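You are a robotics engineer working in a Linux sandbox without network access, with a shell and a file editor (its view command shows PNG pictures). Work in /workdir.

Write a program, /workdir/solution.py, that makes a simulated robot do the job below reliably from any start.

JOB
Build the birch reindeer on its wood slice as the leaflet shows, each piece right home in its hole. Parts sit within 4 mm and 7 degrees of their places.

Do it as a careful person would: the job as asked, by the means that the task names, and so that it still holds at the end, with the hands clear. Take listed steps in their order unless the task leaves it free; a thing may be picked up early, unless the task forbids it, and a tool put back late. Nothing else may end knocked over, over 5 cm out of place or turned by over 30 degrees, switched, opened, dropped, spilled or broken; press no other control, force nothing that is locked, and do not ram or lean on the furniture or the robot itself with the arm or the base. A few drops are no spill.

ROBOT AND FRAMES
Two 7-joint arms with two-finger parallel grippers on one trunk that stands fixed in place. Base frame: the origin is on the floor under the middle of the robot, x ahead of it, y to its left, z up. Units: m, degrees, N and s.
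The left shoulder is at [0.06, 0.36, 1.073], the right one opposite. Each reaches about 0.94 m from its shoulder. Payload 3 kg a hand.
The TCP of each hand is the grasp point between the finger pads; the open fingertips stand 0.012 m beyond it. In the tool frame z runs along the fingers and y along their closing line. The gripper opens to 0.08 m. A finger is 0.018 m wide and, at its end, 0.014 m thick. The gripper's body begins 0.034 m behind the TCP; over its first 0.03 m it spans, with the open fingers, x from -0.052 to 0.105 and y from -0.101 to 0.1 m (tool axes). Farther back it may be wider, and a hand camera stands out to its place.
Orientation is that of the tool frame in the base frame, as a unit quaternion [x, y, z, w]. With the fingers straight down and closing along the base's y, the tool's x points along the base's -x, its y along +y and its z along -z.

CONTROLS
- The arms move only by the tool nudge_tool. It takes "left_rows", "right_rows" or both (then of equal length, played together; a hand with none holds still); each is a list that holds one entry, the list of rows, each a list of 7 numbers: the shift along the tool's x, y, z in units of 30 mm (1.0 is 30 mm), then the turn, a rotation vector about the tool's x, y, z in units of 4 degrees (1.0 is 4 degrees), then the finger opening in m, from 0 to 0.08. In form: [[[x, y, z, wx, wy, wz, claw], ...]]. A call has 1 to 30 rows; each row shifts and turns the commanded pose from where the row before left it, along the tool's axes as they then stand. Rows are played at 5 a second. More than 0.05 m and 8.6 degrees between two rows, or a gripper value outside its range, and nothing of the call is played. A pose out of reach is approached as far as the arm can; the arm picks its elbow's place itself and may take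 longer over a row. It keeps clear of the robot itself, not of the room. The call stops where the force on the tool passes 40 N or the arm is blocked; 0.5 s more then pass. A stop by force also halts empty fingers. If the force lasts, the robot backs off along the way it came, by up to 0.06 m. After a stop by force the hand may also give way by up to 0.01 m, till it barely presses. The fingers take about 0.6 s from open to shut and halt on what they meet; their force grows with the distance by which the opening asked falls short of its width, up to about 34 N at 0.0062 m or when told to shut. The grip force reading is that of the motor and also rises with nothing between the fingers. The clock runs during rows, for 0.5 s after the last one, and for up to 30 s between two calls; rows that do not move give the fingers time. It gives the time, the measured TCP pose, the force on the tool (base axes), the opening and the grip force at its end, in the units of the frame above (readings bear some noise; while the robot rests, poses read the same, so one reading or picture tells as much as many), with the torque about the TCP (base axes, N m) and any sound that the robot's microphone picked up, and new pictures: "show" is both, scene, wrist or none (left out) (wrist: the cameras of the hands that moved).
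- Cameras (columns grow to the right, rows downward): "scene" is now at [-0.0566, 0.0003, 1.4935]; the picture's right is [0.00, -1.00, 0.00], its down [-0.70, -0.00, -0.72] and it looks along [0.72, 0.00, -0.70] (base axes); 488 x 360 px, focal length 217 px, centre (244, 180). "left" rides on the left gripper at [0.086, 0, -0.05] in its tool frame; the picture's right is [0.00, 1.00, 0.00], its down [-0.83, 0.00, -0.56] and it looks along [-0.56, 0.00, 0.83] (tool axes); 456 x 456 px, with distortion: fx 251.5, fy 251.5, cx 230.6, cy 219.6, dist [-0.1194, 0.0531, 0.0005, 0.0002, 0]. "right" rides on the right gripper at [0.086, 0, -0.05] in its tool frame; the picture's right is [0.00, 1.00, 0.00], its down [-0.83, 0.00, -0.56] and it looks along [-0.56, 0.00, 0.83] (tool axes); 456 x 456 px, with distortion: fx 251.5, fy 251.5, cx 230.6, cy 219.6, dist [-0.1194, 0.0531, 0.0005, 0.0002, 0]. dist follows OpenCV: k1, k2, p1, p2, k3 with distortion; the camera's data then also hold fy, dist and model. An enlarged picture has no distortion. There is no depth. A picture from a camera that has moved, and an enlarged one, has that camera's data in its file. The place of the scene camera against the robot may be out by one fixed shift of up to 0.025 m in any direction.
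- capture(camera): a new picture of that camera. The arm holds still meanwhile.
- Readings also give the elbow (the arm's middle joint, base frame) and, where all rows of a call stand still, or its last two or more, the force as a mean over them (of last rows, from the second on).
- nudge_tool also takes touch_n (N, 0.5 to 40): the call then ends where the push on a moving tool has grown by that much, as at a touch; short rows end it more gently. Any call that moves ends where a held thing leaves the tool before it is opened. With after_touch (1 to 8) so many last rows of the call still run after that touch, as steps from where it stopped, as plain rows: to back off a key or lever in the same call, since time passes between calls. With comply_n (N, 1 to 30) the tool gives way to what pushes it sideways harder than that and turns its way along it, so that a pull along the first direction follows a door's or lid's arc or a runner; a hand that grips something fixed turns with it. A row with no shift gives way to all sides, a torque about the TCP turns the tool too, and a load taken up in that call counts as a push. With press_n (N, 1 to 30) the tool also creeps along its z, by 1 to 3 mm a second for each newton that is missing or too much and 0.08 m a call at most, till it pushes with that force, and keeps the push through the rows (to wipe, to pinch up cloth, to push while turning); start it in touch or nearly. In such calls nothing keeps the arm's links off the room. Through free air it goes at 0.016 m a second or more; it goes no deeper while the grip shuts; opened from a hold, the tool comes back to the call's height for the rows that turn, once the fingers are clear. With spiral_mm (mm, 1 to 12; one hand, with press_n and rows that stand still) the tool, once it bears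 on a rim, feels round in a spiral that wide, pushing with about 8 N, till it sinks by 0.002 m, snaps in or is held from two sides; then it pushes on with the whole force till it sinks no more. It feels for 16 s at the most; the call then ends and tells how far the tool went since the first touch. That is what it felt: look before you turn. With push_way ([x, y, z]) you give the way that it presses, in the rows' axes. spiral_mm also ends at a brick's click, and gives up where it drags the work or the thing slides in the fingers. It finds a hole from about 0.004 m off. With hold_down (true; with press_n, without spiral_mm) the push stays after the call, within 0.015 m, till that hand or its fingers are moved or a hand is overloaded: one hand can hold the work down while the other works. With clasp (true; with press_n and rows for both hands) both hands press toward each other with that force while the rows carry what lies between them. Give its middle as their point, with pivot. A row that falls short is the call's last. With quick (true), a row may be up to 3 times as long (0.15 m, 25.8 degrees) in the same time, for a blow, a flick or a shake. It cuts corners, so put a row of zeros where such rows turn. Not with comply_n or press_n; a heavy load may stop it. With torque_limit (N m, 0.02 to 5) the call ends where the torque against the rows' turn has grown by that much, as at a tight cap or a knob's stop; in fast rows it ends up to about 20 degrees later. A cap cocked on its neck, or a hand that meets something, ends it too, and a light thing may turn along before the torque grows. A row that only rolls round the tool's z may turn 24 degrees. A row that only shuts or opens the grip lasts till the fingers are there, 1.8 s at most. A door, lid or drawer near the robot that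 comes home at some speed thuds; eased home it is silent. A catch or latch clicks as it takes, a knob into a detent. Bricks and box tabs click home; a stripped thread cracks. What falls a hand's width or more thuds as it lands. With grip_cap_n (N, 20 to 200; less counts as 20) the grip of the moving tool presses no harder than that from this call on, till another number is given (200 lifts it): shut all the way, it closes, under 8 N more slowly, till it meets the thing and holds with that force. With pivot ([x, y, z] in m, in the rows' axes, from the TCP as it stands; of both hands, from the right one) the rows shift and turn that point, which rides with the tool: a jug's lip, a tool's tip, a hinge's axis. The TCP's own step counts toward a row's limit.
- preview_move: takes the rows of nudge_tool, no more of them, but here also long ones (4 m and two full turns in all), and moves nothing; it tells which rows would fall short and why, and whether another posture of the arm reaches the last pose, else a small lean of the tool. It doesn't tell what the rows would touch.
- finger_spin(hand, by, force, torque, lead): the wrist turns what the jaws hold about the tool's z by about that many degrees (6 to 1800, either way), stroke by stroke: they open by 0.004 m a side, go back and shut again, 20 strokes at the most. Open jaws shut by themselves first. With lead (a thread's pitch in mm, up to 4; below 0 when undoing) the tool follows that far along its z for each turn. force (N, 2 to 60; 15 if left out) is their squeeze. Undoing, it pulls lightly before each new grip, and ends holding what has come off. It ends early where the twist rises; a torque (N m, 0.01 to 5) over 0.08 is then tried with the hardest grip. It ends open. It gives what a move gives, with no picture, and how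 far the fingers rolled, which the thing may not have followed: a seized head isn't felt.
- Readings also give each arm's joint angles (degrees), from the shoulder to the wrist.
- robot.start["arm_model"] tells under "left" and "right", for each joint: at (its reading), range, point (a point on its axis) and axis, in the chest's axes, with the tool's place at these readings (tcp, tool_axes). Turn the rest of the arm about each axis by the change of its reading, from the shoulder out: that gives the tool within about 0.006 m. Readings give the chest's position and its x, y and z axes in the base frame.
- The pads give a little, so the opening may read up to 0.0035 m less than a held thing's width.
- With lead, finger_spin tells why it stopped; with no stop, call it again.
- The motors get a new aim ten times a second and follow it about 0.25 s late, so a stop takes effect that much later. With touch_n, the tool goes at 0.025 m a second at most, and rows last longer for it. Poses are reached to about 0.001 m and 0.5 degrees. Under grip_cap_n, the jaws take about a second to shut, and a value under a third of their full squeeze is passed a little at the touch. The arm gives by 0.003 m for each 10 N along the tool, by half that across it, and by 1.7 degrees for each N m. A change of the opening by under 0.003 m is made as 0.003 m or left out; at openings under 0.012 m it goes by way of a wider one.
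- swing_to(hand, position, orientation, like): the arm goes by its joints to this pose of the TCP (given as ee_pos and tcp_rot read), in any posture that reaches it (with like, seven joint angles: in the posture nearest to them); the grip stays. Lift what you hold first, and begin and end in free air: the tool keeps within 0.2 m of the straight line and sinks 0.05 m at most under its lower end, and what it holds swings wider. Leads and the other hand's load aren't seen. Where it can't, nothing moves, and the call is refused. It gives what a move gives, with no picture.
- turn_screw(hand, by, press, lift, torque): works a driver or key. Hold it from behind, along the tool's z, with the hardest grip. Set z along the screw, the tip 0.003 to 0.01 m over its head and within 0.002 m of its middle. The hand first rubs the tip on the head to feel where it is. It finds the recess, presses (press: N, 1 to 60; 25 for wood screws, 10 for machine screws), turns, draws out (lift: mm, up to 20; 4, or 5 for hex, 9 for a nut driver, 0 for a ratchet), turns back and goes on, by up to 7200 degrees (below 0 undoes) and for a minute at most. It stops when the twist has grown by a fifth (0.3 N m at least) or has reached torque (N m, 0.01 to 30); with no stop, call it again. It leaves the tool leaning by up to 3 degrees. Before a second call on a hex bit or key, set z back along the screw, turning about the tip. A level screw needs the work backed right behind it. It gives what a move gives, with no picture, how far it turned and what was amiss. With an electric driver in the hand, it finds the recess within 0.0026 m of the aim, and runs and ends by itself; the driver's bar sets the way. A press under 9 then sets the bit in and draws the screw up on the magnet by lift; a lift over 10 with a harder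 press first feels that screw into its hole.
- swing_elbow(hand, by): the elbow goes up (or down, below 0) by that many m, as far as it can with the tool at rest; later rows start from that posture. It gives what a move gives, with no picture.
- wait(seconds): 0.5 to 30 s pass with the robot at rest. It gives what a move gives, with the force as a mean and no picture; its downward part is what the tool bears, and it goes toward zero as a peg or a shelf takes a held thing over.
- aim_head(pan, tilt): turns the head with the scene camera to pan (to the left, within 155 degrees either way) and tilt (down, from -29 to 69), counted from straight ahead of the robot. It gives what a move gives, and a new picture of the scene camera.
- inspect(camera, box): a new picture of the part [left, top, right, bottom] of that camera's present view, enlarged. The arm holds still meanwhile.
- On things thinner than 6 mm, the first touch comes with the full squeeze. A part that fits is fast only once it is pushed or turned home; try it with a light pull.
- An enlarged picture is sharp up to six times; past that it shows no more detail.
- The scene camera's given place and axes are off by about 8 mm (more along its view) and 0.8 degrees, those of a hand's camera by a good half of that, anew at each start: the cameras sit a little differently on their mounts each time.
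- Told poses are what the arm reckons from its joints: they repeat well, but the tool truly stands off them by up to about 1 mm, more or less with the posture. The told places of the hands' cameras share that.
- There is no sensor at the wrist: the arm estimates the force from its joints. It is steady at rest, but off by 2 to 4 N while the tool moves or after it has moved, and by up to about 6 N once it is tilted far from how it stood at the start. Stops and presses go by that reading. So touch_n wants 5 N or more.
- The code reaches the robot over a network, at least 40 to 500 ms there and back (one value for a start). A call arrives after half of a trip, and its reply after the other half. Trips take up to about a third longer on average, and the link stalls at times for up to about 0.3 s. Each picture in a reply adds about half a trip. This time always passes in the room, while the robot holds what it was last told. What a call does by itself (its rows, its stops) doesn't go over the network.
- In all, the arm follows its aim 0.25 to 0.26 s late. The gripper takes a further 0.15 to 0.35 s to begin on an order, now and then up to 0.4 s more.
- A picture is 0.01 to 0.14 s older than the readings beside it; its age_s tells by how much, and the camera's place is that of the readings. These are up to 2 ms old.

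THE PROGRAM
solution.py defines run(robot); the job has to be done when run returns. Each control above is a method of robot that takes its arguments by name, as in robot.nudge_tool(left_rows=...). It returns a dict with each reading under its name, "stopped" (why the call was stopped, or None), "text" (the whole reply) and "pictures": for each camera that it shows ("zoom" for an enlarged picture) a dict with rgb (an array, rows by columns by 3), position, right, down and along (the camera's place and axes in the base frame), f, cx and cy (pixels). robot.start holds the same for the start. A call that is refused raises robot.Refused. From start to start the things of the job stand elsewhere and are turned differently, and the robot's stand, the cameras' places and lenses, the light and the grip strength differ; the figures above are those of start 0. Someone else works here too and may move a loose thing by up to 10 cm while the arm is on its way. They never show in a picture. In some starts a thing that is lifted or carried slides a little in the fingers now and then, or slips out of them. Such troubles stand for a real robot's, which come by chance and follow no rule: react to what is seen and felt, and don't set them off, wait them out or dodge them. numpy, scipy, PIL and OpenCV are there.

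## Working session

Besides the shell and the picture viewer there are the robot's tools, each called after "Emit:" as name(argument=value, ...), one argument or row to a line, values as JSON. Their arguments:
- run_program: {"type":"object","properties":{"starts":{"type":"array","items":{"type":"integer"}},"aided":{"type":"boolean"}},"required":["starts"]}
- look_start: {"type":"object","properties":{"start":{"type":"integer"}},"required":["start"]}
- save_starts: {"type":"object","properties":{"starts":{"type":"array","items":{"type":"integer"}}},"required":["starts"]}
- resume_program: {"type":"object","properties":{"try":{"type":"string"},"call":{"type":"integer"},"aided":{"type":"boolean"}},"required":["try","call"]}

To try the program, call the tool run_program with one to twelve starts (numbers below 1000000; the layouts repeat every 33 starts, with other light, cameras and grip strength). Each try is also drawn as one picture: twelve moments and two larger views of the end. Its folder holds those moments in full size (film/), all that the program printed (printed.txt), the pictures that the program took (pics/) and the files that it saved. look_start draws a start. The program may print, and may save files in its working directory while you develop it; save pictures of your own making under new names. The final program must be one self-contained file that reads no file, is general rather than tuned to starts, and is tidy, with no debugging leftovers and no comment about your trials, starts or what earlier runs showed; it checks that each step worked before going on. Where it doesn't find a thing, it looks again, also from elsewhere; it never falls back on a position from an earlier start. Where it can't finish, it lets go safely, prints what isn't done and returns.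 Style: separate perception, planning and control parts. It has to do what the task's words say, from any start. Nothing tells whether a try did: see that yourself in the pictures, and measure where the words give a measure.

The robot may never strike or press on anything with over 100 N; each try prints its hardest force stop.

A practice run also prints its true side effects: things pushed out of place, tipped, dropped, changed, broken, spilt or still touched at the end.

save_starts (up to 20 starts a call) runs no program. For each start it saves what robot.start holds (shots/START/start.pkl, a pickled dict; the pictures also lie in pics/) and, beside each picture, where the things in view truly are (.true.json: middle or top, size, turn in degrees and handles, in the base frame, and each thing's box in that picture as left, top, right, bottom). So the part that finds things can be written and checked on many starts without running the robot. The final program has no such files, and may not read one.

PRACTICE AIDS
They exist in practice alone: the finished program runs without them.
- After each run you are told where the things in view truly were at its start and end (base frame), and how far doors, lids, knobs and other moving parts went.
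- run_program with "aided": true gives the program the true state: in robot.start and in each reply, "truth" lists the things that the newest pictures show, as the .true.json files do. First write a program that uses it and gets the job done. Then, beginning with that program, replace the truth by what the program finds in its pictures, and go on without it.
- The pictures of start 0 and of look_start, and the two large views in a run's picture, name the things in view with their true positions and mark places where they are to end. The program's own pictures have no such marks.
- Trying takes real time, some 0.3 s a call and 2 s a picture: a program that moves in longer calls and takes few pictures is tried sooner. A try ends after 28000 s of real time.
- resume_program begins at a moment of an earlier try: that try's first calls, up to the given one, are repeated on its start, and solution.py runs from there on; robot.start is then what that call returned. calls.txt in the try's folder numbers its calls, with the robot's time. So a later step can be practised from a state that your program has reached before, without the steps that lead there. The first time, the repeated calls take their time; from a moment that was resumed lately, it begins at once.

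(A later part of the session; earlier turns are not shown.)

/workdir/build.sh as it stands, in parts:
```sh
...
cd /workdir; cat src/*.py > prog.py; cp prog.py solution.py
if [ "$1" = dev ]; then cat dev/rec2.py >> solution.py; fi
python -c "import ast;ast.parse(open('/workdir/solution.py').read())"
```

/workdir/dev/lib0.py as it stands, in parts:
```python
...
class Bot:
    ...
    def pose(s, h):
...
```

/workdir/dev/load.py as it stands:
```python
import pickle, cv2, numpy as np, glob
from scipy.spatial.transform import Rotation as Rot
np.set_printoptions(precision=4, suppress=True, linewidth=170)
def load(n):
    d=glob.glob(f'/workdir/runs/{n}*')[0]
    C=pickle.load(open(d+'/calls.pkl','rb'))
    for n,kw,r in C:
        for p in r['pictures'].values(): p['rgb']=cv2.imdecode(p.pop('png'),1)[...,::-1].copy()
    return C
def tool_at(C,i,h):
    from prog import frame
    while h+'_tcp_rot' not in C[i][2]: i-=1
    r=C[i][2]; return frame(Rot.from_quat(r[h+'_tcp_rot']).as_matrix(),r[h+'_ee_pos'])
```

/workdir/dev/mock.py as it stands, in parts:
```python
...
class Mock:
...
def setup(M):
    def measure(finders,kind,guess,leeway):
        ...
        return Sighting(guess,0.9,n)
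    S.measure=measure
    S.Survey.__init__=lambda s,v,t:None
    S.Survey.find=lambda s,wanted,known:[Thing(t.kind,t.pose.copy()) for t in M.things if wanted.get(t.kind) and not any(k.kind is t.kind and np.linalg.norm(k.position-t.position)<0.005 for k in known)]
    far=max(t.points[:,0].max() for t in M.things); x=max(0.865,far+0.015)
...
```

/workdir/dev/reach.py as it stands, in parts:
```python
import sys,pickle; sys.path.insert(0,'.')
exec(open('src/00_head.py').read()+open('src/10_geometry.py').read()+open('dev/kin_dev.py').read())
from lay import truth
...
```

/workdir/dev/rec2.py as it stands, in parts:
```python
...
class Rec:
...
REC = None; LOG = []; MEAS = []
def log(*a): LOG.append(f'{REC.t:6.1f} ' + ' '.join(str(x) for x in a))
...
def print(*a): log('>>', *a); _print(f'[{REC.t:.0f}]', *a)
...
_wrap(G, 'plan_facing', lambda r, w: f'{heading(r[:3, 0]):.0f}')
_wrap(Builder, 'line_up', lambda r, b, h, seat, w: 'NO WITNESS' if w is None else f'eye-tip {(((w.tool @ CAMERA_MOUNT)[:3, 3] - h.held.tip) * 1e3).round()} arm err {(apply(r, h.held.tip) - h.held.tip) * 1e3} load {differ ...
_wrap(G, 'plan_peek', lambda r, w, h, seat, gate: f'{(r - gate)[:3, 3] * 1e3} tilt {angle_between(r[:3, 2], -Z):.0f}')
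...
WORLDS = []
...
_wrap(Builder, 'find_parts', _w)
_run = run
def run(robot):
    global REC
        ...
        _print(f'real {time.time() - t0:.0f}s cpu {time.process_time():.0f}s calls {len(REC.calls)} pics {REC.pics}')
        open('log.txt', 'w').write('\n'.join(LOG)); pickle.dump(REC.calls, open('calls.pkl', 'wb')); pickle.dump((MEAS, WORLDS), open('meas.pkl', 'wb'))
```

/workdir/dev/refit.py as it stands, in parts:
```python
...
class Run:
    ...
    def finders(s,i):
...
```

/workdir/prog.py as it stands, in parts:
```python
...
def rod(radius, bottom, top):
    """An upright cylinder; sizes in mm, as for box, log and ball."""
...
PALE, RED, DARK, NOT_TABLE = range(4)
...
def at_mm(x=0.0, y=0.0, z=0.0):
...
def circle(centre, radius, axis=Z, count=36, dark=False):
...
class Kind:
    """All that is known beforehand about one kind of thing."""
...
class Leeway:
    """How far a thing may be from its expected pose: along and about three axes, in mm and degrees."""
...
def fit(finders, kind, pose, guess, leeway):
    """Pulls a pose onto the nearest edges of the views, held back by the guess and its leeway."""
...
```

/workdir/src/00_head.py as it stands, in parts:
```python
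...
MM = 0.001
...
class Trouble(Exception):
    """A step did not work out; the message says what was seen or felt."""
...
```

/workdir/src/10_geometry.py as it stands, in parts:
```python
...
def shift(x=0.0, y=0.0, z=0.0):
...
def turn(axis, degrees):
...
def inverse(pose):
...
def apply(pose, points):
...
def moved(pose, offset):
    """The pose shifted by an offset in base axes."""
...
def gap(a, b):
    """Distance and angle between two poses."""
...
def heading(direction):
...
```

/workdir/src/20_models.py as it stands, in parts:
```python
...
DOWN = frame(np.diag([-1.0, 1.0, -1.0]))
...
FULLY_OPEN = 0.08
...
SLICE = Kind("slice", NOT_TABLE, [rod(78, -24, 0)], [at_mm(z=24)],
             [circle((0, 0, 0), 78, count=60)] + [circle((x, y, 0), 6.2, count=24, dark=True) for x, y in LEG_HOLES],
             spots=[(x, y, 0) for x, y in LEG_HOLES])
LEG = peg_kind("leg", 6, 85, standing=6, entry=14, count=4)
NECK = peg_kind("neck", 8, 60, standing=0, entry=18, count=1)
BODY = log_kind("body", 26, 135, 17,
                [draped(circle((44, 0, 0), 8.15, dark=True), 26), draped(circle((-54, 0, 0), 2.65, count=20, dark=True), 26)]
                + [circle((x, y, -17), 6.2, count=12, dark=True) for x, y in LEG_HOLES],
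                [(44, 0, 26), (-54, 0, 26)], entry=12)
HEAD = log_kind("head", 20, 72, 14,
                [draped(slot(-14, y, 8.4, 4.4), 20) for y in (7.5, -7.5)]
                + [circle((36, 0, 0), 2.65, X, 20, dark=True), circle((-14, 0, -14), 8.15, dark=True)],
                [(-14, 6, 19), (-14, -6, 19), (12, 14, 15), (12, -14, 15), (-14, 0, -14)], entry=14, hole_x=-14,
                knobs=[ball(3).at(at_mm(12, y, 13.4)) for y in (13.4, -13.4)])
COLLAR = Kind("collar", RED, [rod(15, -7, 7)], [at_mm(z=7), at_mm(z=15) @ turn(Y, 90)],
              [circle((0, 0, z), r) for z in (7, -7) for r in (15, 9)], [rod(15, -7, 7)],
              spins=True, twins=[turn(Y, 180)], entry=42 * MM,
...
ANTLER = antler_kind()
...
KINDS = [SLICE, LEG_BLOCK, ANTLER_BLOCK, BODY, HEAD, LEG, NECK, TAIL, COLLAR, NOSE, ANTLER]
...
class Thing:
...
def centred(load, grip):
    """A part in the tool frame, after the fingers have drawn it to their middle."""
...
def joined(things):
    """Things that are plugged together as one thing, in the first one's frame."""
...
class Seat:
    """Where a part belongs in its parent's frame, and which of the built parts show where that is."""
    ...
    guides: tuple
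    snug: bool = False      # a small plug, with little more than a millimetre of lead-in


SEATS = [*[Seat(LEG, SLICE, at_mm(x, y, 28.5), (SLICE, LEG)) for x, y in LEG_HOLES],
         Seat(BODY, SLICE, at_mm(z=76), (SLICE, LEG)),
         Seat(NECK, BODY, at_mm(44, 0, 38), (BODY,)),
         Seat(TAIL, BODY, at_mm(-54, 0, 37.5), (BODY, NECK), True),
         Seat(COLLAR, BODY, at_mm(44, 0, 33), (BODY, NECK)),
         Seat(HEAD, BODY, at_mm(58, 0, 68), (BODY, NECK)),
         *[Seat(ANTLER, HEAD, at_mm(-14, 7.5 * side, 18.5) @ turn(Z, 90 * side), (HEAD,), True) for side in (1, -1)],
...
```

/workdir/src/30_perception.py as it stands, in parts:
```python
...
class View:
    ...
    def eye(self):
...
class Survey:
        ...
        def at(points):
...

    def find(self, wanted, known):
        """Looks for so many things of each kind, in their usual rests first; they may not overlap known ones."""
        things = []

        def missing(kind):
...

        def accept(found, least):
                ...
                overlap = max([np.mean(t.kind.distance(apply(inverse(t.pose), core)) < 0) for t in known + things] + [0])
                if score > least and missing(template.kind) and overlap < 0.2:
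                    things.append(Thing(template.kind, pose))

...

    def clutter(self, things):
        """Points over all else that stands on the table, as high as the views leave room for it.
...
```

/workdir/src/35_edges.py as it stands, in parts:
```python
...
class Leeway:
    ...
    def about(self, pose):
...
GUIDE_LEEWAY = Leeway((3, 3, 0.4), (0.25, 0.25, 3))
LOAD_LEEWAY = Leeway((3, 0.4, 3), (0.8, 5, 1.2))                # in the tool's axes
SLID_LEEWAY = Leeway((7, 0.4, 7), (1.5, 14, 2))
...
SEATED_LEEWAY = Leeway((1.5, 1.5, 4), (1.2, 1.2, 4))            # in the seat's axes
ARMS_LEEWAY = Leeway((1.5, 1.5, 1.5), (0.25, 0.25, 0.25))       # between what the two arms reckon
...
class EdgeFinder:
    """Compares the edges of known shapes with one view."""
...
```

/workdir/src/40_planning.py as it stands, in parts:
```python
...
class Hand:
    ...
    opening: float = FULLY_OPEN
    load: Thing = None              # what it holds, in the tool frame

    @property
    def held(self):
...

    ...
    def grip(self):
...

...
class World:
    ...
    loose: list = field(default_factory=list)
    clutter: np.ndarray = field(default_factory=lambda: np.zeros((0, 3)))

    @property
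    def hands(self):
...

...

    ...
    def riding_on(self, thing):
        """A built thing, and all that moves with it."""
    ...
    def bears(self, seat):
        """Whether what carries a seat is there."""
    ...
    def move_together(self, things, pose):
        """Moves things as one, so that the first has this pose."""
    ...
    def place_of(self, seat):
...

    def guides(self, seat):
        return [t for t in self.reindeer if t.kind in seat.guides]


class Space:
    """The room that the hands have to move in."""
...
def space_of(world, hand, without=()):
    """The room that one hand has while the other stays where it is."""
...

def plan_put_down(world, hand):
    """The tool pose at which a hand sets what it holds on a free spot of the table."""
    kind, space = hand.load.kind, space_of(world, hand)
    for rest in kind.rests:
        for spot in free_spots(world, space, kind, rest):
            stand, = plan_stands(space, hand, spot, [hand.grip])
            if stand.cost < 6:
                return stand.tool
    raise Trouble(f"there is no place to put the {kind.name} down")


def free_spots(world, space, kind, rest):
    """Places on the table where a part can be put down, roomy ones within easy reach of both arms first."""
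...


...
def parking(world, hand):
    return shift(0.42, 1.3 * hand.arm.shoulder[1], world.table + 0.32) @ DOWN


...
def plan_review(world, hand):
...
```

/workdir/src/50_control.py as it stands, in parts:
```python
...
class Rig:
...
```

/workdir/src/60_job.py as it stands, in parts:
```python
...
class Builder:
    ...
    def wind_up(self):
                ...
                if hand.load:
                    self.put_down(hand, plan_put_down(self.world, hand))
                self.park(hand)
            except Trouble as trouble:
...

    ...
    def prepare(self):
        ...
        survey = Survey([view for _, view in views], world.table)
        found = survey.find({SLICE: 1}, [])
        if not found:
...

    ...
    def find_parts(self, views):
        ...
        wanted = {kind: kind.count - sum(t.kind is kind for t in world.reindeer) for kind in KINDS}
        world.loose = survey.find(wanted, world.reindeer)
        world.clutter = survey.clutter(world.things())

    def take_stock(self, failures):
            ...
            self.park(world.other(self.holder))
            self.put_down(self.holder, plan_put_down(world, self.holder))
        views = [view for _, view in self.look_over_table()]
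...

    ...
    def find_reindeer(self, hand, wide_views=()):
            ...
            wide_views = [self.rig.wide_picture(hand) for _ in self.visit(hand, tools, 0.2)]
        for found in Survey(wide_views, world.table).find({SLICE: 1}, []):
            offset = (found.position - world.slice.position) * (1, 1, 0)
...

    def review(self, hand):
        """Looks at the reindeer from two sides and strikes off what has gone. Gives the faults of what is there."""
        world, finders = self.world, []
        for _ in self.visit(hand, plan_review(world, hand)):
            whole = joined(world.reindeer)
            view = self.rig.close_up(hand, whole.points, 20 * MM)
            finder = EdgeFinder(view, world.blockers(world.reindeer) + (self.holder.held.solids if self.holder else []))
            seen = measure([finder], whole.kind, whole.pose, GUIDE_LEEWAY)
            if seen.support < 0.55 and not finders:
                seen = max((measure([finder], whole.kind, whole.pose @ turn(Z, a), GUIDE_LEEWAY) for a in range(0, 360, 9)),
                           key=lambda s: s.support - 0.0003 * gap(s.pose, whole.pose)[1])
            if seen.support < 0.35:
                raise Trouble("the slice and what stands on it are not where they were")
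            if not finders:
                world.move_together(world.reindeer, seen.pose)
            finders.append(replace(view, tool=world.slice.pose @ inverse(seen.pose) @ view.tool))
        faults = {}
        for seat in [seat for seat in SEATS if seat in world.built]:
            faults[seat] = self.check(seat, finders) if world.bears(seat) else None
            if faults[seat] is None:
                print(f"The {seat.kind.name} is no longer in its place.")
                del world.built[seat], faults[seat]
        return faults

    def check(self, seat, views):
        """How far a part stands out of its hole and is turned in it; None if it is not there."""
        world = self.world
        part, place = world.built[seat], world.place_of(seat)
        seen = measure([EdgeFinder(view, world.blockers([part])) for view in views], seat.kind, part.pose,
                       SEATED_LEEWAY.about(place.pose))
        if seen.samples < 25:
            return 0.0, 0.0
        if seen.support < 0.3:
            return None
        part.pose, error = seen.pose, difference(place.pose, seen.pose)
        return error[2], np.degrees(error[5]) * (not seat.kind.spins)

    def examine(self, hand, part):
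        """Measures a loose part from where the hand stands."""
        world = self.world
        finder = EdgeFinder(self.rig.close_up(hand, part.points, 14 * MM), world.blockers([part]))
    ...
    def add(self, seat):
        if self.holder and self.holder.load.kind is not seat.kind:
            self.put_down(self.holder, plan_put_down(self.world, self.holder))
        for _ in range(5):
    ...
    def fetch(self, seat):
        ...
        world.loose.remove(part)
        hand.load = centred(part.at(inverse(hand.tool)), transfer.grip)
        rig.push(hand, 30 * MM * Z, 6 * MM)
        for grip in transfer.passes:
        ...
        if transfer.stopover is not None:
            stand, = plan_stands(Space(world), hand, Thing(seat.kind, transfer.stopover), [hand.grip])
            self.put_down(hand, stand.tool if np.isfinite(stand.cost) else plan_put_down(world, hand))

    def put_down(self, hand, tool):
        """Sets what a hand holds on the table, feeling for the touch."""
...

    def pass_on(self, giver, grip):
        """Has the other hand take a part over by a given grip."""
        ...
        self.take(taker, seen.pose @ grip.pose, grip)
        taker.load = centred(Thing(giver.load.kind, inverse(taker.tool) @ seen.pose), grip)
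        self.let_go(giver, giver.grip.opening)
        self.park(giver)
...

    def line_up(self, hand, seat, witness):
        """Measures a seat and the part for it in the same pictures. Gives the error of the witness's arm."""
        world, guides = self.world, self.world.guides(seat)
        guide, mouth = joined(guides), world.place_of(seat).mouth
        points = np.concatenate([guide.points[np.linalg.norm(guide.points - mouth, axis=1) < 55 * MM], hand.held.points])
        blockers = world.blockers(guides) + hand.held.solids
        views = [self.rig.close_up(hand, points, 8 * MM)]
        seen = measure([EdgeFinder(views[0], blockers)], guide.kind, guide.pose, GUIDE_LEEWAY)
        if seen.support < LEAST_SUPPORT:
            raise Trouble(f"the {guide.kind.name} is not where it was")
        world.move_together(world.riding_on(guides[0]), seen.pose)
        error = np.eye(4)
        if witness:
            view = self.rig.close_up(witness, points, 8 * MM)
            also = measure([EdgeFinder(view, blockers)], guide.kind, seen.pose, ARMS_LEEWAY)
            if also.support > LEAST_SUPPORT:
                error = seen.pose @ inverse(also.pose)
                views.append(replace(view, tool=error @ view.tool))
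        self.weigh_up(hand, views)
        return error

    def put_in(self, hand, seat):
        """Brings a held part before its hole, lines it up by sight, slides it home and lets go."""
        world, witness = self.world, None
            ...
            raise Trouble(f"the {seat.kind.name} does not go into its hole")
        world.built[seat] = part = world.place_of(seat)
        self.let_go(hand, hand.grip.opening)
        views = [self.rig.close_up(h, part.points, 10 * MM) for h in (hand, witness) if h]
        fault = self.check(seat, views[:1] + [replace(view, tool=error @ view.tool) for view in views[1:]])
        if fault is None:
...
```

View /tmp/w.png

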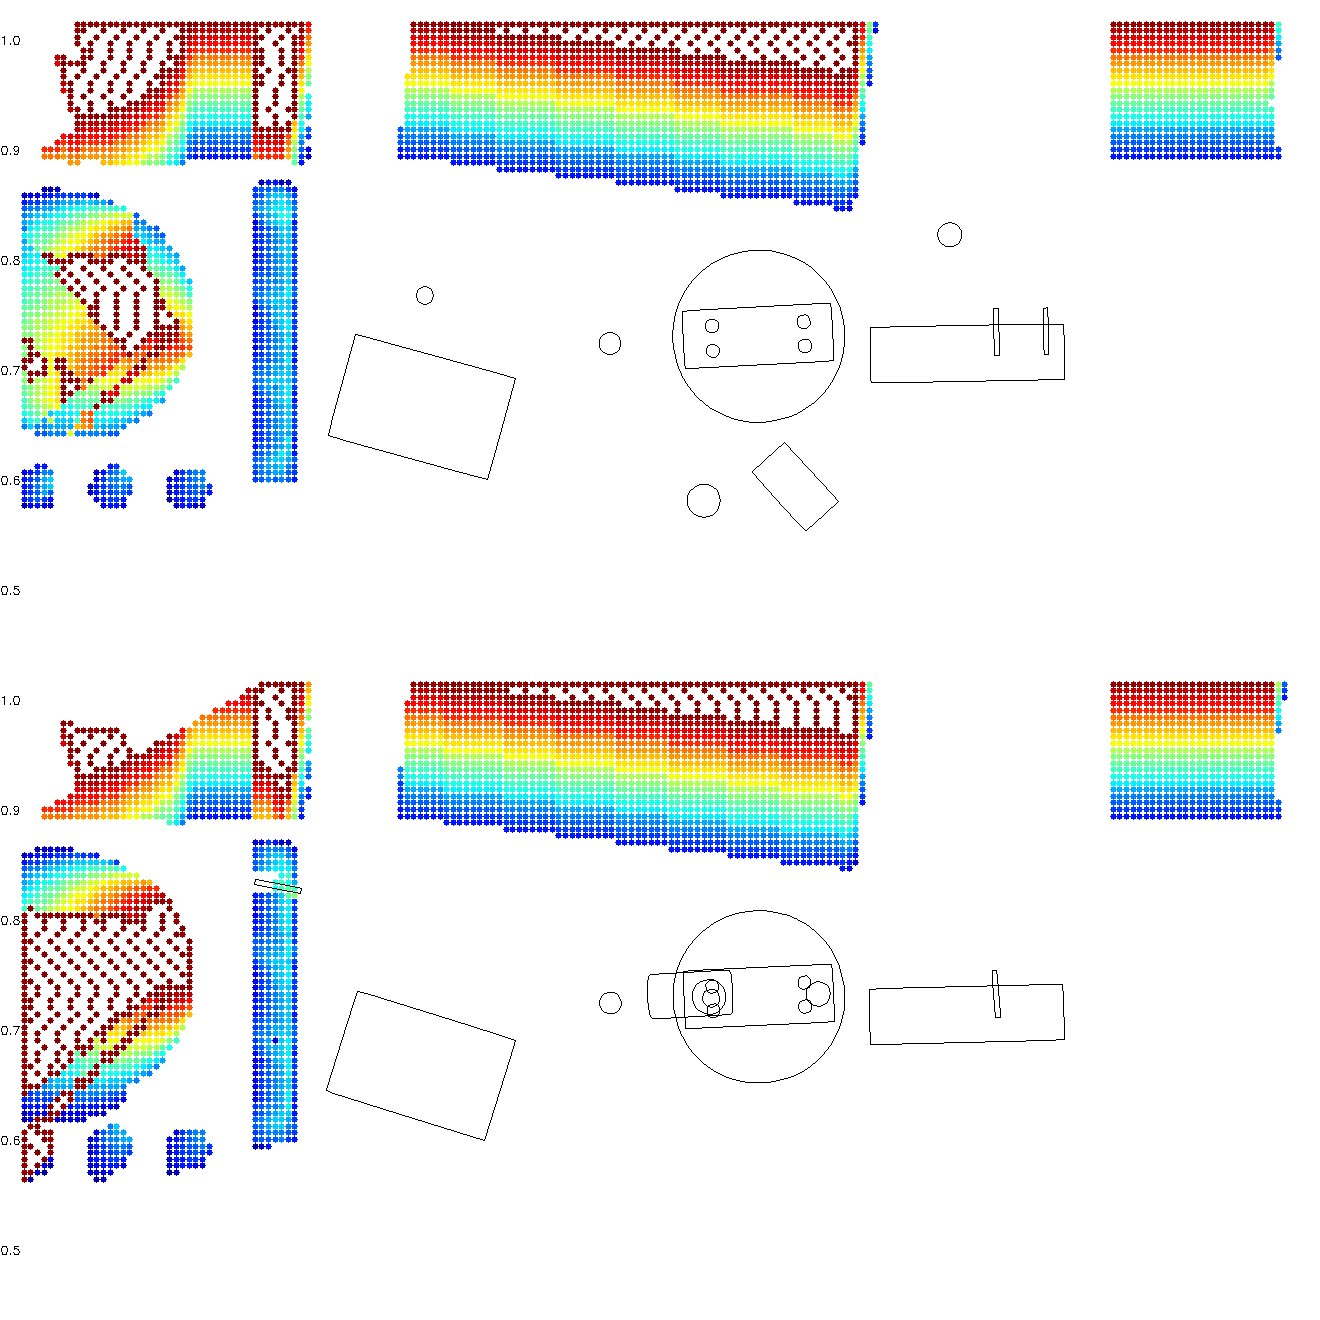

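```bash
cd /workdir && grep " find " runs/018_start65/log.txt | grep -v "find slice" | head -4 | cut -c1-420; python dev/track.py 018_start65 470 477;  python dev/track.py 018_start65 681 690; python - <<'EOF'
import sys; sys.path.insert(0,'dev'); sys.path.insert(0,'.')
from load import *
C=load('018_start65'); print(C[214][2]['text'][:600])
EOF
```

```text
 149.4 find head[597 -63 754]42 body[ 611 -235  757]78 collar[584  20 747]0 leg block[669 278 760]-106 leg[698 269 788]0 leg[714 321 788]0 nose[727 105 766]0 tail[ 826 -203  769]0 leg[656 339 788]0 neck[771 273 770]0 leg[641 287 788]0 antler block[ 719 -219  760]2 antler[ 720 -247  760]4 antler[ 721 -291  760]1 (7.3s)
 540.0 find collar[585  20 747]0 head[597 -63 754]42 leg block[670 277 760]-105 tail[ 827 -203  769]0 neck[772 274 770]0 antler[ 721 -291  760]1 antler[ 721 -246  760]1 nose[728 106 766]0 antler block[ 719 -219  760]1 (4.5s)
 755.8 find head[597 -64 754]40 collar[566  19 747]0 leg block[671 276 760]-106 antler[ 722 -292  760]2 antler block[ 719 -218  760]2 antler[ 720 -247  760]2 nose[727 105 766]0 (5.6s)
1364.8 find leg block[671 277 760]73 antler[ 719 -247  760]5 antler block[ 718 -219  760]-179 nose[728 105 766]0 antler[837 424 760]-101 (3.5s)
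211 470.6 l 1 step [  0.43   0.32  -2.79] err [ -0.18  -0.24   0.56] [  0.14   0.10  -0.03] pos [ 72.30  74.40  89.80] F [  0.00  -2.90   0.70] 
212 471.8 l 1 step [  0.00   0.00   0.00] err [ -0.08  -0.04   0.46] [  0.10  -0.00  -0.03] pos [ 72.40  74.60  89.70] F [  0.10  -3.20   0.90] 
213 473.4 l 5 step [  0.00  -0.00  30.00] err [ -0.38  -0.34  -0.24] [  0.14   0.10  -0.03] pos [ 72.10  74.30  19.00] F [  1.30  -3.30  -2.20] 
214 475.3 l 30 step [-38.96 -258.20 113.15] err [ 38.08 256.86  10.51] [  0.18   0.47 117.40] pos [ 71.60  73.30  42.90] F [  3.10  -1.70  -0.20] stopped in row 6 (left hand): the held thing left the tool; the commanded pose is now the measured one
215 476.9 l 1 step [  0.00   0.00   0.00] err [  0.30   0.10   0.00] [  0.00   0.00   0.00] pos [ 71.90  73.40  42.90] F [  3.00  -1.70  -0.40] 
311 681.1 l 2 step [ -0.25   0.21  -5.51] err [  0.36   0.62   1.38] [  0.11  -0.05  -0.14] pos [ 86.30  20.60  61.30] F [  0.20  -3.30   1.10] 
312 681.9 l 1 step [ -0.10  -0.61  -3.66] err [  0.46  -0.27   0.93] [  0.11  -0.05  -0.14] pos [ 86.30  19.10  57.20] F [  0.50  -2.90   1.10] 
313 683.6 l 1 step [  0.00   0.00   0.00] err [  0.46  -0.17   0.93] [ -0.05  -0.08  -0.14] pos [ 86.30  19.20  57.20] F [  0.50  -2.80   1.40] 
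314 685.4 l 6 step [  0.00   0.00  30.00] err [  0.46   0.23   1.03] [  0.11  -0.05  -0.14] pos [ 86.30  19.60  87.30] F [  2.20  -2.20  -0.40] 
315 688.4 l 29 step [121.12  -5.94 156.85] err [-112.27   4.56  45.99] [  0.64  -0.27  96.37] pos [ 94.70  18.00  89.10] F [  0.50  -2.10   0.90] stopped in row 9 (left hand): the held thing left the tool; the commanded pose is now the measured one
316 689.8 l 1 step [  0.00   0.00   0.00] err [  0.00  -0.10   0.20] [ -0.07  -0.09  -0.00] pos [ 94.70  17.90  89.30] F [  1.10  -2.90   0.80] 
t: 475.3
left_ee_pos: [0.7716, 0.2733, 0.9429]
left_tcp_rot: [0.383, 0.924, -0.001, 0.0]
left_ft_force: [3.1, -1.7, -0.2]
left_wrist_torque: [0.14, 0.28, 0.03]
left_width: 0.0
left_grip_force: 25.2
left_joint angles: [22.8, 39.1, -20.8, 83.2, 15.0, 60.5, -46.1]
left_elbow: [0.31, 0.2869, 1.2699]
right_ee_pos: [0.4195, -0.4683, 1.0583]
right_tcp_rot: [0.001, 1.0, 0.0, -0.002]
right_ft_force: [-2.1, -0.3, -1.6]
right_wrist_torque: [0.14, -0.1, -0.1]
right_width: 0.0795
right_grip_force: 0.0
right_joint angles: [101.4, 52.4, -126.1, 146.9, 41.3, 75.2, -51.4]
right_elbow: [0.0819, -0.13, 1.304]
le
```

```bash
cd /workdir && ls runs/018_start65 runs/018_start65/film; ls runs/018_start65/pics | head -5; cat runs/018_start65/printed.txt | head -3; grep -n "plan_peek\|NO WIT" runs/018_start65/log.txt | tail -5
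```

```text
runs/018_start65:
calls.pkl
calls.txt
film
film.png
log.txt
meas.pkl
pics
printed.txt
solution.py

runs/018_start65/film:
00_0s.png
01_46s.png
02_105s.png
03_190s.png
04_270s.png
05_422s.png
06_585s.png
07_902s.png
08_1064s.png
09_1267s.png
10_1560s.png
11_1804s.png
000_left.json
000_left.png
000_right.json
000_right.png
000_scene.json
[242] The leg is in.
[292] The leg is in.
[348] The leg is in.
458:1275.7 plan_peek [-23.67   1.72  16.07] tilt 11 
461:1279.3 line_up NO WITNESS 
494:1389.4 plan_peek [ 1.2   2.53 13.72] tilt 14 
497:1398.7 line_up NO WITNESS 
502:1408.2 line_up NO WITNESS 
```

```bash
cd /workdir && cat > /tmp/a.py <<'EOF'
import sys; sys.path.insert(0,'dev')
from refit import *
Rs=[Run('018_start53'),Run('018_start65')]
cases=[(R,i) for R in Rs for i,m in enumerate(R.M) if m['name']=='collar' and m['t']<830 and m['lw'] in('STANDING','LOAD','SEATED')]
F=[(R.finders(i),R.M[i]) for R,i in cases]
def mk(c,ri,ci,h=7,r=15):
    sol=[rod(r,c-h,h-c),rod(r-c,-h,h)] if c else [rod(r,-h,h)]
    ed=[circle((0,0,s*z),q) for s in(1,-1) for z,q in ([(h,r-c),(h-c,r)] if c else [(h,r)])+[(h,ri)]]
    return Kind('collar',RED,sol,[at_mm(z=7)],ed,sol[:1],spins=True)
for c,ri,h,r in ((0,9,7,15),(0,9,6.7,14.7),(0.6,9,7,15),(1,9,7,15),(1.5,9,7,15),(1,8.5,7,15),(1,9.5,7,15),(1,10,7,15),(1,9,7.5,15),(1,9,6.5,15)):
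    k=mk(c,ri,0,h,r); S=[fit(f,k,m['pose'],m['pose'],Leeway((2,2,2),(2,2,2))).support for f,m in F]
    print(c,ri,h,r,np.round(S,2),np.mean(S).round(3))
EOF
OMP_NUM_THREADS=1 python /tmp/a.py
```

```text
0 9 7 15 [0.82 0.52 0.72 0.92 0.91 0.53 0.69] 0.731
0 9 6.7 14.7 [0.85 0.7  0.79 0.86 0.85 0.57 0.77] 0.771
0.6 9 7 15 [0.8  0.67 0.76 0.78 0.79 0.56 0.76] 0.733
1 9 7 15 [0.74 0.74 0.77 0.75 0.76 0.55 0.75] 0.722
1.5 9 7 15 [0.6  0.57 0.64 0.66 0.61 0.47 0.61] 0.593
1 8.5 7 15 [0.75 0.63 0.75 0.67 0.72 0.53 0.63] 0.67
1 9.5 7 15 [0.73 0.69 0.77 0.75 0.72 0.63 0.71] 0.713
1 10 7 15 [0.63 0.6  0.7  0.66 0.66 0.49 0.63] 0.623
1 9 7.5 15 [0.71 0.54 0.61 0.71 0.7  0.54 0.67] 0.638
1 9 6.5 15 [0.66 0.57 0.68 0.66 0.66 0.49 0.66] 0.625
```

```bash
cd /workdir && cat > dev/ed.py <<'EOF'
def sub(p,a,b):
    p='/workdir/'+({'head':'src/00_head.py','geo':'src/10_geometry.py','mod':'src/20_models.py','per':'src/30_perception.py','edg':'src/35_edges.py','pla':'src/40_planning.py','con':'src/50_control.py','job':'src/60_job.py','rec':'dev/rec2.py'}.get(p,p))
    s=open(p).read(); assert s.count(a)==1,(p,a,s.count(a)); open(p,'w').write(s.replace(a,b))
def between(p,a,z,b):
    """replace from the start of a up to (not including) z"""
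    p='/workdir/'+({'head':'src/00_head.py','geo':'src/10_geometry.py','mod':'src/20_models.py','per':'src/30_perception.py','edg':'src/35_edges.py','pla':'src/40_planning.py','con':'src/50_control.py','job':'src/60_job.py','rec':'dev/rec2.py'}.get(p,p))
    s=open(p).read(); assert s.count(a)==1,(p,a,s.count(a)); i=s.index(a); j=s.index(z,i+len(a)) if z else len(s); open(p,'w').write(s[:i]+b+s[j:])
EOF
python - <<'EOF'
import sys; sys.path.insert(0,'dev')
from ed import *
sub('mod','''COLLAR = Kind("collar", RED, [rod(15, -7, 7)], [at_mm(z=7), at_mm(z=15) @ turn(Y, 90)],
              [circle((0, 0, z), r) for z in (7, -7) for r in (15, 9)], [rod(15, -7, 7)],''',
'''COLLAR = Kind("collar", RED, [rod(14.8, -6.8, 6.8)], [at_mm(z=7), at_mm(z=15) @ turn(Y, 90)],
              [circle((0, 0, z), r) for z in (6.8, -6.8) for r in (14.75, 9.2)], [rod(14.9, -6.5, 6.5)],''')
sub('mod','''    snug: bool = False      # a small plug, with little more than a millimetre of lead-in
''','''    snug: bool = False      # a small plug, with little more than a millimetre of lead-in
    sag: np.ndarray = field(default_factory=lambda: np.eye(4))      # how it settles in the joints' play
''')
sub('mod','Seat(HEAD, BODY, at_mm(58, 0, 68), (BODY, NECK)),','Seat(HEAD, BODY, at_mm(58, 0, 68), (BODY, NECK), sag=at_mm(5, 0, -2) @ turn(Y, 10)),')
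sub('edg','''LOAD_LEEWAY =''','''WOBBLE_LEEWAY = Leeway((2.5, 2.5, 1.5), (3, 2, 4))              # of the head on its neck, in its own axes
LOAD_LEEWAY =''')
sub('pla','''    def guides(self, seat):
        return [t for t in self.reindeer if t.kind in seat.guides]
''','''    def settled_in(self, seat):
        """Where a part is expected once it has been let go in its seat."""
        return Thing(seat.kind, self.place_of(seat).pose @ seat.sag)

    def guides(self, seat):
        return [t for t in self.reindeer if t.kind in seat.guides]
''')
sub('pla','''    clutter: np.ndarray = field(default_factory=lambda: np.zeros((0, 3)))
''','''    clutter: np.ndarray = field(default_factory=lambda: np.zeros((0, 3)))
    foreign: np.ndarray = field(default_factory=lambda: np.zeros((0, 3)))      # clutter known not to be of the kit
''')
sub('pla','''    load: Thing = None              # what it holds, in the tool frame
''','''    load: Thing = None              # what it holds, in the tool frame
    origin: Thing = None            # how that stood before it was taken up
''')
sub('per','''    def find(self, wanted, known):
        """Looks for so many things of each kind, in their usual rests first; they may not overlap known ones."""
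        things = []
''','''    def find(self, wanted, known, foreign):
        """Looks for so many things of each kind, in their usual rests first; they may not overlap known or foreign ones."""
        things, taken = [], cKDTree(foreign[:, :2])
''')
sub('per','''                if score > least and missing(template.kind) and overlap < 0.2:
''','''                astray = np.mean(taken.query(core[:, :2])[0] < 5 * MM)
                if score > least and missing(template.kind) and overlap < 0.2 and astray < 0.7:
''')
sub('job','found = survey.find({SLICE: 1}, [])','found = survey.find({SLICE: 1}, [], world.foreign)')
sub('job','.find({SLICE: 1}, []):','.find({SLICE: 1}, [], world.foreign):')
sub('job','''        world.loose = survey.find(wanted, world.reindeer)
        world.clutter = survey.clutter(world.things())
''','''        world.loose = survey.find(wanted, world.reindeer, world.foreign)
        world.clutter = survey.clutter(world.things())
        if not len(world.foreign) and len(world.loose) == sum(wanted.values()):
            world.foreign = world.clutter
''')
between('job','    def review(self, hand):','    def examine(','''    def review(self, hand):
        """Looks at the reindeer from two sides and brings the list of its parts up to date. Gives their faults."""
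        world, views, faults = self.world, self.look_at_reindeer(hand), {}
        for seat in self.open_seats:
            seen = self.sight(seat, world.settled_in(seat), views)
            if seen.samples < 40 or seen.support < 0.55:
                break
            world.built[seat] = Thing(seat.kind, seen.pose)
            print(f"The {seat.kind.name} is in its hole after all.")
        hidden_neck = any(seat.kind is HEAD for seat in world.built)
        for seat in [seat for seat in SEATS if seat in world.built and not (seat.kind is NECK and hidden_neck)]:
            faults[seat] = self.check(seat, views) if world.bears(seat) else None
            if faults[seat] is None:
                print(f"The {seat.kind.name} is no longer in its place.")
                del world.built[seat], faults[seat]
        return faults

    def look_at_reindeer(self, hand):
        """Finds where the reindeer stands as a whole, and gives views of it that agree with that."""
        world, views = self.world, []
        for _ in self.visit(hand, plan_review(world, hand)):
            whole = joined(world.reindeer)
            view = self.rig.close_up(hand, np.concatenate([whole.points] + [world.place_of(seat).points
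                                                                            for seat in self.open_seats[:1]]), 20 * MM)
            finder = EdgeFinder(view, world.blockers(world.reindeer) + (self.holder.held.solids if self.holder else []))
            seen = measure([finder], whole.kind, whole.pose, GUIDE_LEEWAY)
            if seen.support < 0.45 and not views:
                seen = max((measure([finder], whole.kind, whole.pose @ turn(Z, a), GUIDE_LEEWAY) for a in range(0, 360, 9)),
                           key=lambda s: s.support - 0.0003 * gap(s.pose, whole.pose)[1])
            if seen.support > 0.35:
                if not views:
                    world.move_together(world.reindeer, seen.pose)
                views.append(replace(view, tool=world.slice.pose @ inverse(seen.pose) @ view.tool))
        if not views:
            raise Trouble("the slice and what stands on it are not to be seen where they were")
        return views

    def sight(self, seat, part, views):
        """Measures a part that is thought to be in its seat."""
        leeway = (WOBBLE_LEEWAY if seat.kind is HEAD else SEATED_LEEWAY).about(part.pose)
        return measure([EdgeFinder(view, self.world.blockers([part])) for view in views], seat.kind, part.pose, leeway)

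    def check(self, seat, views):
        """How far a part stands out of its hole and is turned in it; None if it is not there."""
        world = self.world
        part, place = world.built[seat], world.place_of(seat)
        seen = self.sight(seat, part, views)
        if seen.samples < 25:
            return 0.0, 0.0
        if seen.support < 0.3:
            return None
        world.move_together(world.riding_on(part) if seat.kind is HEAD else [part], seen.pose)
        return (part.tip - place.tip) @ place.pose[:3, 2], heading(part.pose[:3, 0] @ place.pose[:3, :3]) * (not seat.kind.spins)

''')
between('job','    def line_up(self','    def put_in(','''    def line_up(self, hand, seat, witness):
        """Measures a seat and the part for it in the same pictures. Gives the error of the witness's arm."""
        world, guides = self.world, self.world.guides(seat)
        guide, mouth = joined(guides), world.place_of(seat).mouth
        points = np.concatenate([guide.points[np.linalg.norm(guide.points - mouth, axis=1) < 55 * MM], hand.held.points])
        blockers, mouth = world.blockers(guides) + hand.held.solids, apply(inverse(guide.pose), mouth)
        leeway = WOBBLE_LEEWAY.about(guide.pose) if seat.parent is HEAD else GUIDE_LEEWAY
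        views, error = [self.rig.close_up(hand, points, 8 * MM)], np.zeros(3)
        seen = measure([EdgeFinder(views[0], blockers)], guide.kind, guide.pose, leeway)
        if seen.support < LEAST_SUPPORT:
            raise Trouble(f"the {guide.kind.name} is not where it was")
        if witness:
            view = self.rig.close_up(witness, points, 8 * MM)
            also = measure([EdgeFinder(view, blockers)], guide.kind, seen.pose, replace(leeway, shifts=ARMS_LEEWAY.shifts))
            if also.support > LEAST_SUPPORT:
                error = apply(seen.pose, mouth) - apply(also.pose, mouth)
                views.append(replace(view, tool=moved(view.tool, error)))
                seen = fit([EdgeFinder(view, blockers) for view in views], guide.kind, seen.pose, seen.pose, leeway)
        world.move_together(world.riding_on(guides[0]), seen.pose)
        self.weigh_up(hand, views)
        return error

''')
sub('job','''        world.built[seat] = part = world.place_of(seat)
''','''        world.built[seat] = part = world.settled_in(seat)
''')
sub('job','replace(view, tool=error @ view.tool) for view in views[1:]','replace(view, tool=moved(view.tool, error)) for view in views[1:]')
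sub('pla','return shift(0.42, 1.3 * hand.arm.shoulder[1], world.table + 0.32) @ DOWN','return shift(0.5, 1.4 * hand.arm.shoulder[1], world.table + 0.32) @ DOWN')
# put a part back where it came from, if it stood in a block
between('pla','def plan_put_down(','def free_spots(','''def plan_put_down(world, hand):
    """The pose in which a hand can leave what it holds: back where it was, or else on a free spot of the table."""
    kind, space = hand.load.kind, space_of(world, hand)
    rests = kind.rests[kind in (LEG, ANTLER):]
    for spot in itertools.chain([hand.origin], (spot for rest in rests for spot in free_spots(world, space, kind, rest))):
        if plan_stands(space, hand, spot, [hand.grip])[0].cost < 6:
            return spot.pose
    raise Trouble(f"there is no place to put the {kind.name} down")


''')
between('job','    def put_down(self','    def pass_on(','''    def put_down(self, hand, pose=None):
        """Sets what a hand holds on the table, or back into its block."""
        world, rig = self.world, self.rig
        part = Thing(hand.load.kind, plan_put_down(world, hand) if pose is None else pose)
        stand, = plan_stands(space_of(world, hand), hand, part, [hand.grip])
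        if stand.tool is None:
            raise Trouble(f"the {part.kind.name} cannot be put down as it is held")
        part, drop = hand.load.at(stand.tool), (19 if part.kind in (LEG, ANTLER) else 3) * MM
        self.travel(hand, moved(stand.tool, (drop + 20 * MM) * Z))
        with contextlib.suppress(Trouble):
            self.weigh_up(hand, [rig.close_up(hand, hand.held.points, 10 * MM)])
        rig.home_in(hand, moved(part.pose @ inverse(hand.load.pose), drop * Z), part.tip + drop * Z, -Z, (6 * MM, 3 * MM))
        with contextlib.suppress(Trouble):
            rig.glide(hand, moved(rig.aim[hand], -drop * Z), 1.3 * MM, touch_n=8)
        world.loose.append(part)
        self.let_go(hand, hand.grip.opening if hand.load else FULLY_OPEN)

''')
sub('job','self.put_down(hand, plan_put_down(self.world, hand))\n','self.put_down(hand)\n')
sub('job','self.put_down(self.holder, plan_put_down(world, self.holder))','self.put_down(self.holder)')
sub('job','self.put_down(self.holder, plan_put_down(self.world, self.holder))','self.put_down(self.holder)')
sub('job','''            stand, = plan_stands(Space(world), hand, Thing(seat.kind, transfer.stopover), [hand.grip])
            self.put_down(hand, stand.tool if np.isfinite(stand.cost) else plan_put_down(world, hand))
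''','''            self.put_down(hand, transfer.stopover)
''')
sub('job','''        hand.load = centred(part.at(inverse(hand.tool)), transfer.grip)
''','''        hand.load, hand.origin = centred(part.at(inverse(hand.tool)), transfer.grip), part
''')
sub('job','''        taker.load = centred(Thing(giver.load.kind, inverse(taker.tool) @ seen.pose), grip)
''','''        taker.load, taker.origin = centred(Thing(giver.load.kind, inverse(taker.tool) @ seen.pose), grip), giver.origin
''')
sub('rec',"arm err {(apply(r, h.held.tip) - h.held.tip) * 1e3} load","arm err {(r * 1e3).round(1)} load")
sub('rec',"""_run = run
""","""STATES = []
def _t(t): return t and (t.kind.name, t.pose)
def snapshot(b, why):
    w = b.world
    STATES.append(dict(why=why, t=REC.t, call=len(REC.calls) - 1, table=w.table, slice=_t(w.slice), built={SEATS.index(s): _t(t) for s, t in w.built.items()}, loose=[_t(t) for t in w.loose], clutter=w.clutter, foreign=w.foreign,
                       hands=[dict(tool=h.tool, joints=h.joints, opening=h.opening, mount=h.mount, load=_t(h.load), origin=_t(h.origin), aim=b.rig.aim[h], claw=b.rig.claw[h]) for h in w.hands]))
def restore(b, s):
    K = {k.name: k for k in KINDS}; T = lambda t: t and Thing(K[t[0]], t[1]); w = b.world
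    w.table, w.slice, w.built, w.loose, w.clutter, w.foreign = s['table'], T(s['slice']), {SEATS[i]: T(t) for i, t in s['built'].items()}, [T(t) for t in s['loose']], s['clutter'], s['foreign']
    for h, d in zip(w.hands, s['hands']):
        h.tool, h.joints, h.opening, h.mount, h.load, h.origin, b.rig.aim[h], b.rig.claw[h] = d['tool'], d['joints'], d['opening'], d['mount'], T(d['load']), T(d['origin']), d['aim'], d['claw']
    b.prepared = True
def _before(name):
    f = getattr(Builder, name)
    def g(b, *a):
        why = name + ''.join(' ' + x.kind.name for x in a if isinstance(x, Seat)); snapshot(b, why); log(f'-- S{len(STATES) - 1} call {len(REC.calls) - 1}', why); return f(b, *a)
    setattr(Builder, name, g)
for _n in ('fetch', 'put_in', 'approve', 'take_stock', 'pass_on', 'put_down', 'correct'): _before(_n)
RESUME = None
_init = Builder.__init__
def _i(b, robot):
    if RESUME: robot.start = {**RESUME[0], **{k: v for k, v in robot.start.items() if k != 'pictures'}}
    _init(b, robot)
    if RESUME: restore(b, RESUME[1])
Builder.__init__ = _i
_run = run
""")
sub('rec',"pickle.dump((MEAS, WORLDS), open('meas.pkl', 'wb'))","pickle.dump((MEAS, WORLDS), open('meas.pkl', 'wb')); pickle.dump(STATES, open('states.pkl', 'wb'))")
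sub('dev/mock.py','lambda s,wanted,known:','lambda s,wanted,known,foreign:')
sub('dev/mock.py','    S.measure=measure','    S.measure=measure; S.fit=lambda f,k,p,g,l:measure(f,k,p,l)')
EOF
cat > dev/state.py <<'EOF'
"""state.py run S: builds solution.py so that it resumes from that snapshot; builder(run,S) restores it offline."""
import sys,glob,pickle,base64,zlib,os; sys.path.insert(0,'.'); sys.path.insert(0,'dev')
import numpy as np
def state(run,k):
    d=glob.glob(f'runs/{run}*')[0]; st=pickle.load(open(d+'/calls.pkl','rb'))[0][2]
    st={**st,'pictures':{c:dict(f=p['f'],cx=p['cx'],cy=p['cy'],rgb=range(456)) for c,p in st['pictures'].items()}} if st['pictures'] else st
    return st,pickle.load(open(d+'/states.pkl','rb'))[k]
def builder(run,k):
    import solution as S
    st,s=state(run,k)
    class R: start=st; Refused=Exception
    S.RESUME=None; S.REC=S.Rec.__new__(S.Rec); S.REC.t=0; S.REC.calls=[]; b=S.Builder(R); S.restore(b,s); return b
if __name__=='__main__':
    st,s=state(sys.argv[1],int(sys.argv[2])); os.system('./build.sh dev')
    open('solution.py','a').write(f"import base64,zlib\nRESUME = pickle.loads(zlib.decompress(base64.b64decode({base64.b64encode(zlib.compress(pickle.dumps((st,s))))!r})))\n"+''.join(open(f).read() for f in sys.argv[3:]))
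    print('resume at call',s['call'],s['why'])
EOF
./build.sh dev; OMP_NUM_THREADS=1 timeout 500 python dev/mock.py 32; grep -c "NO WIT" /tmp/mock32.txt
```

```text
== 32: sim 773s cpu 44s calls 421 pics 92
 772.8 >> The reindeer is built, and every piece was seen in its place.
0
```

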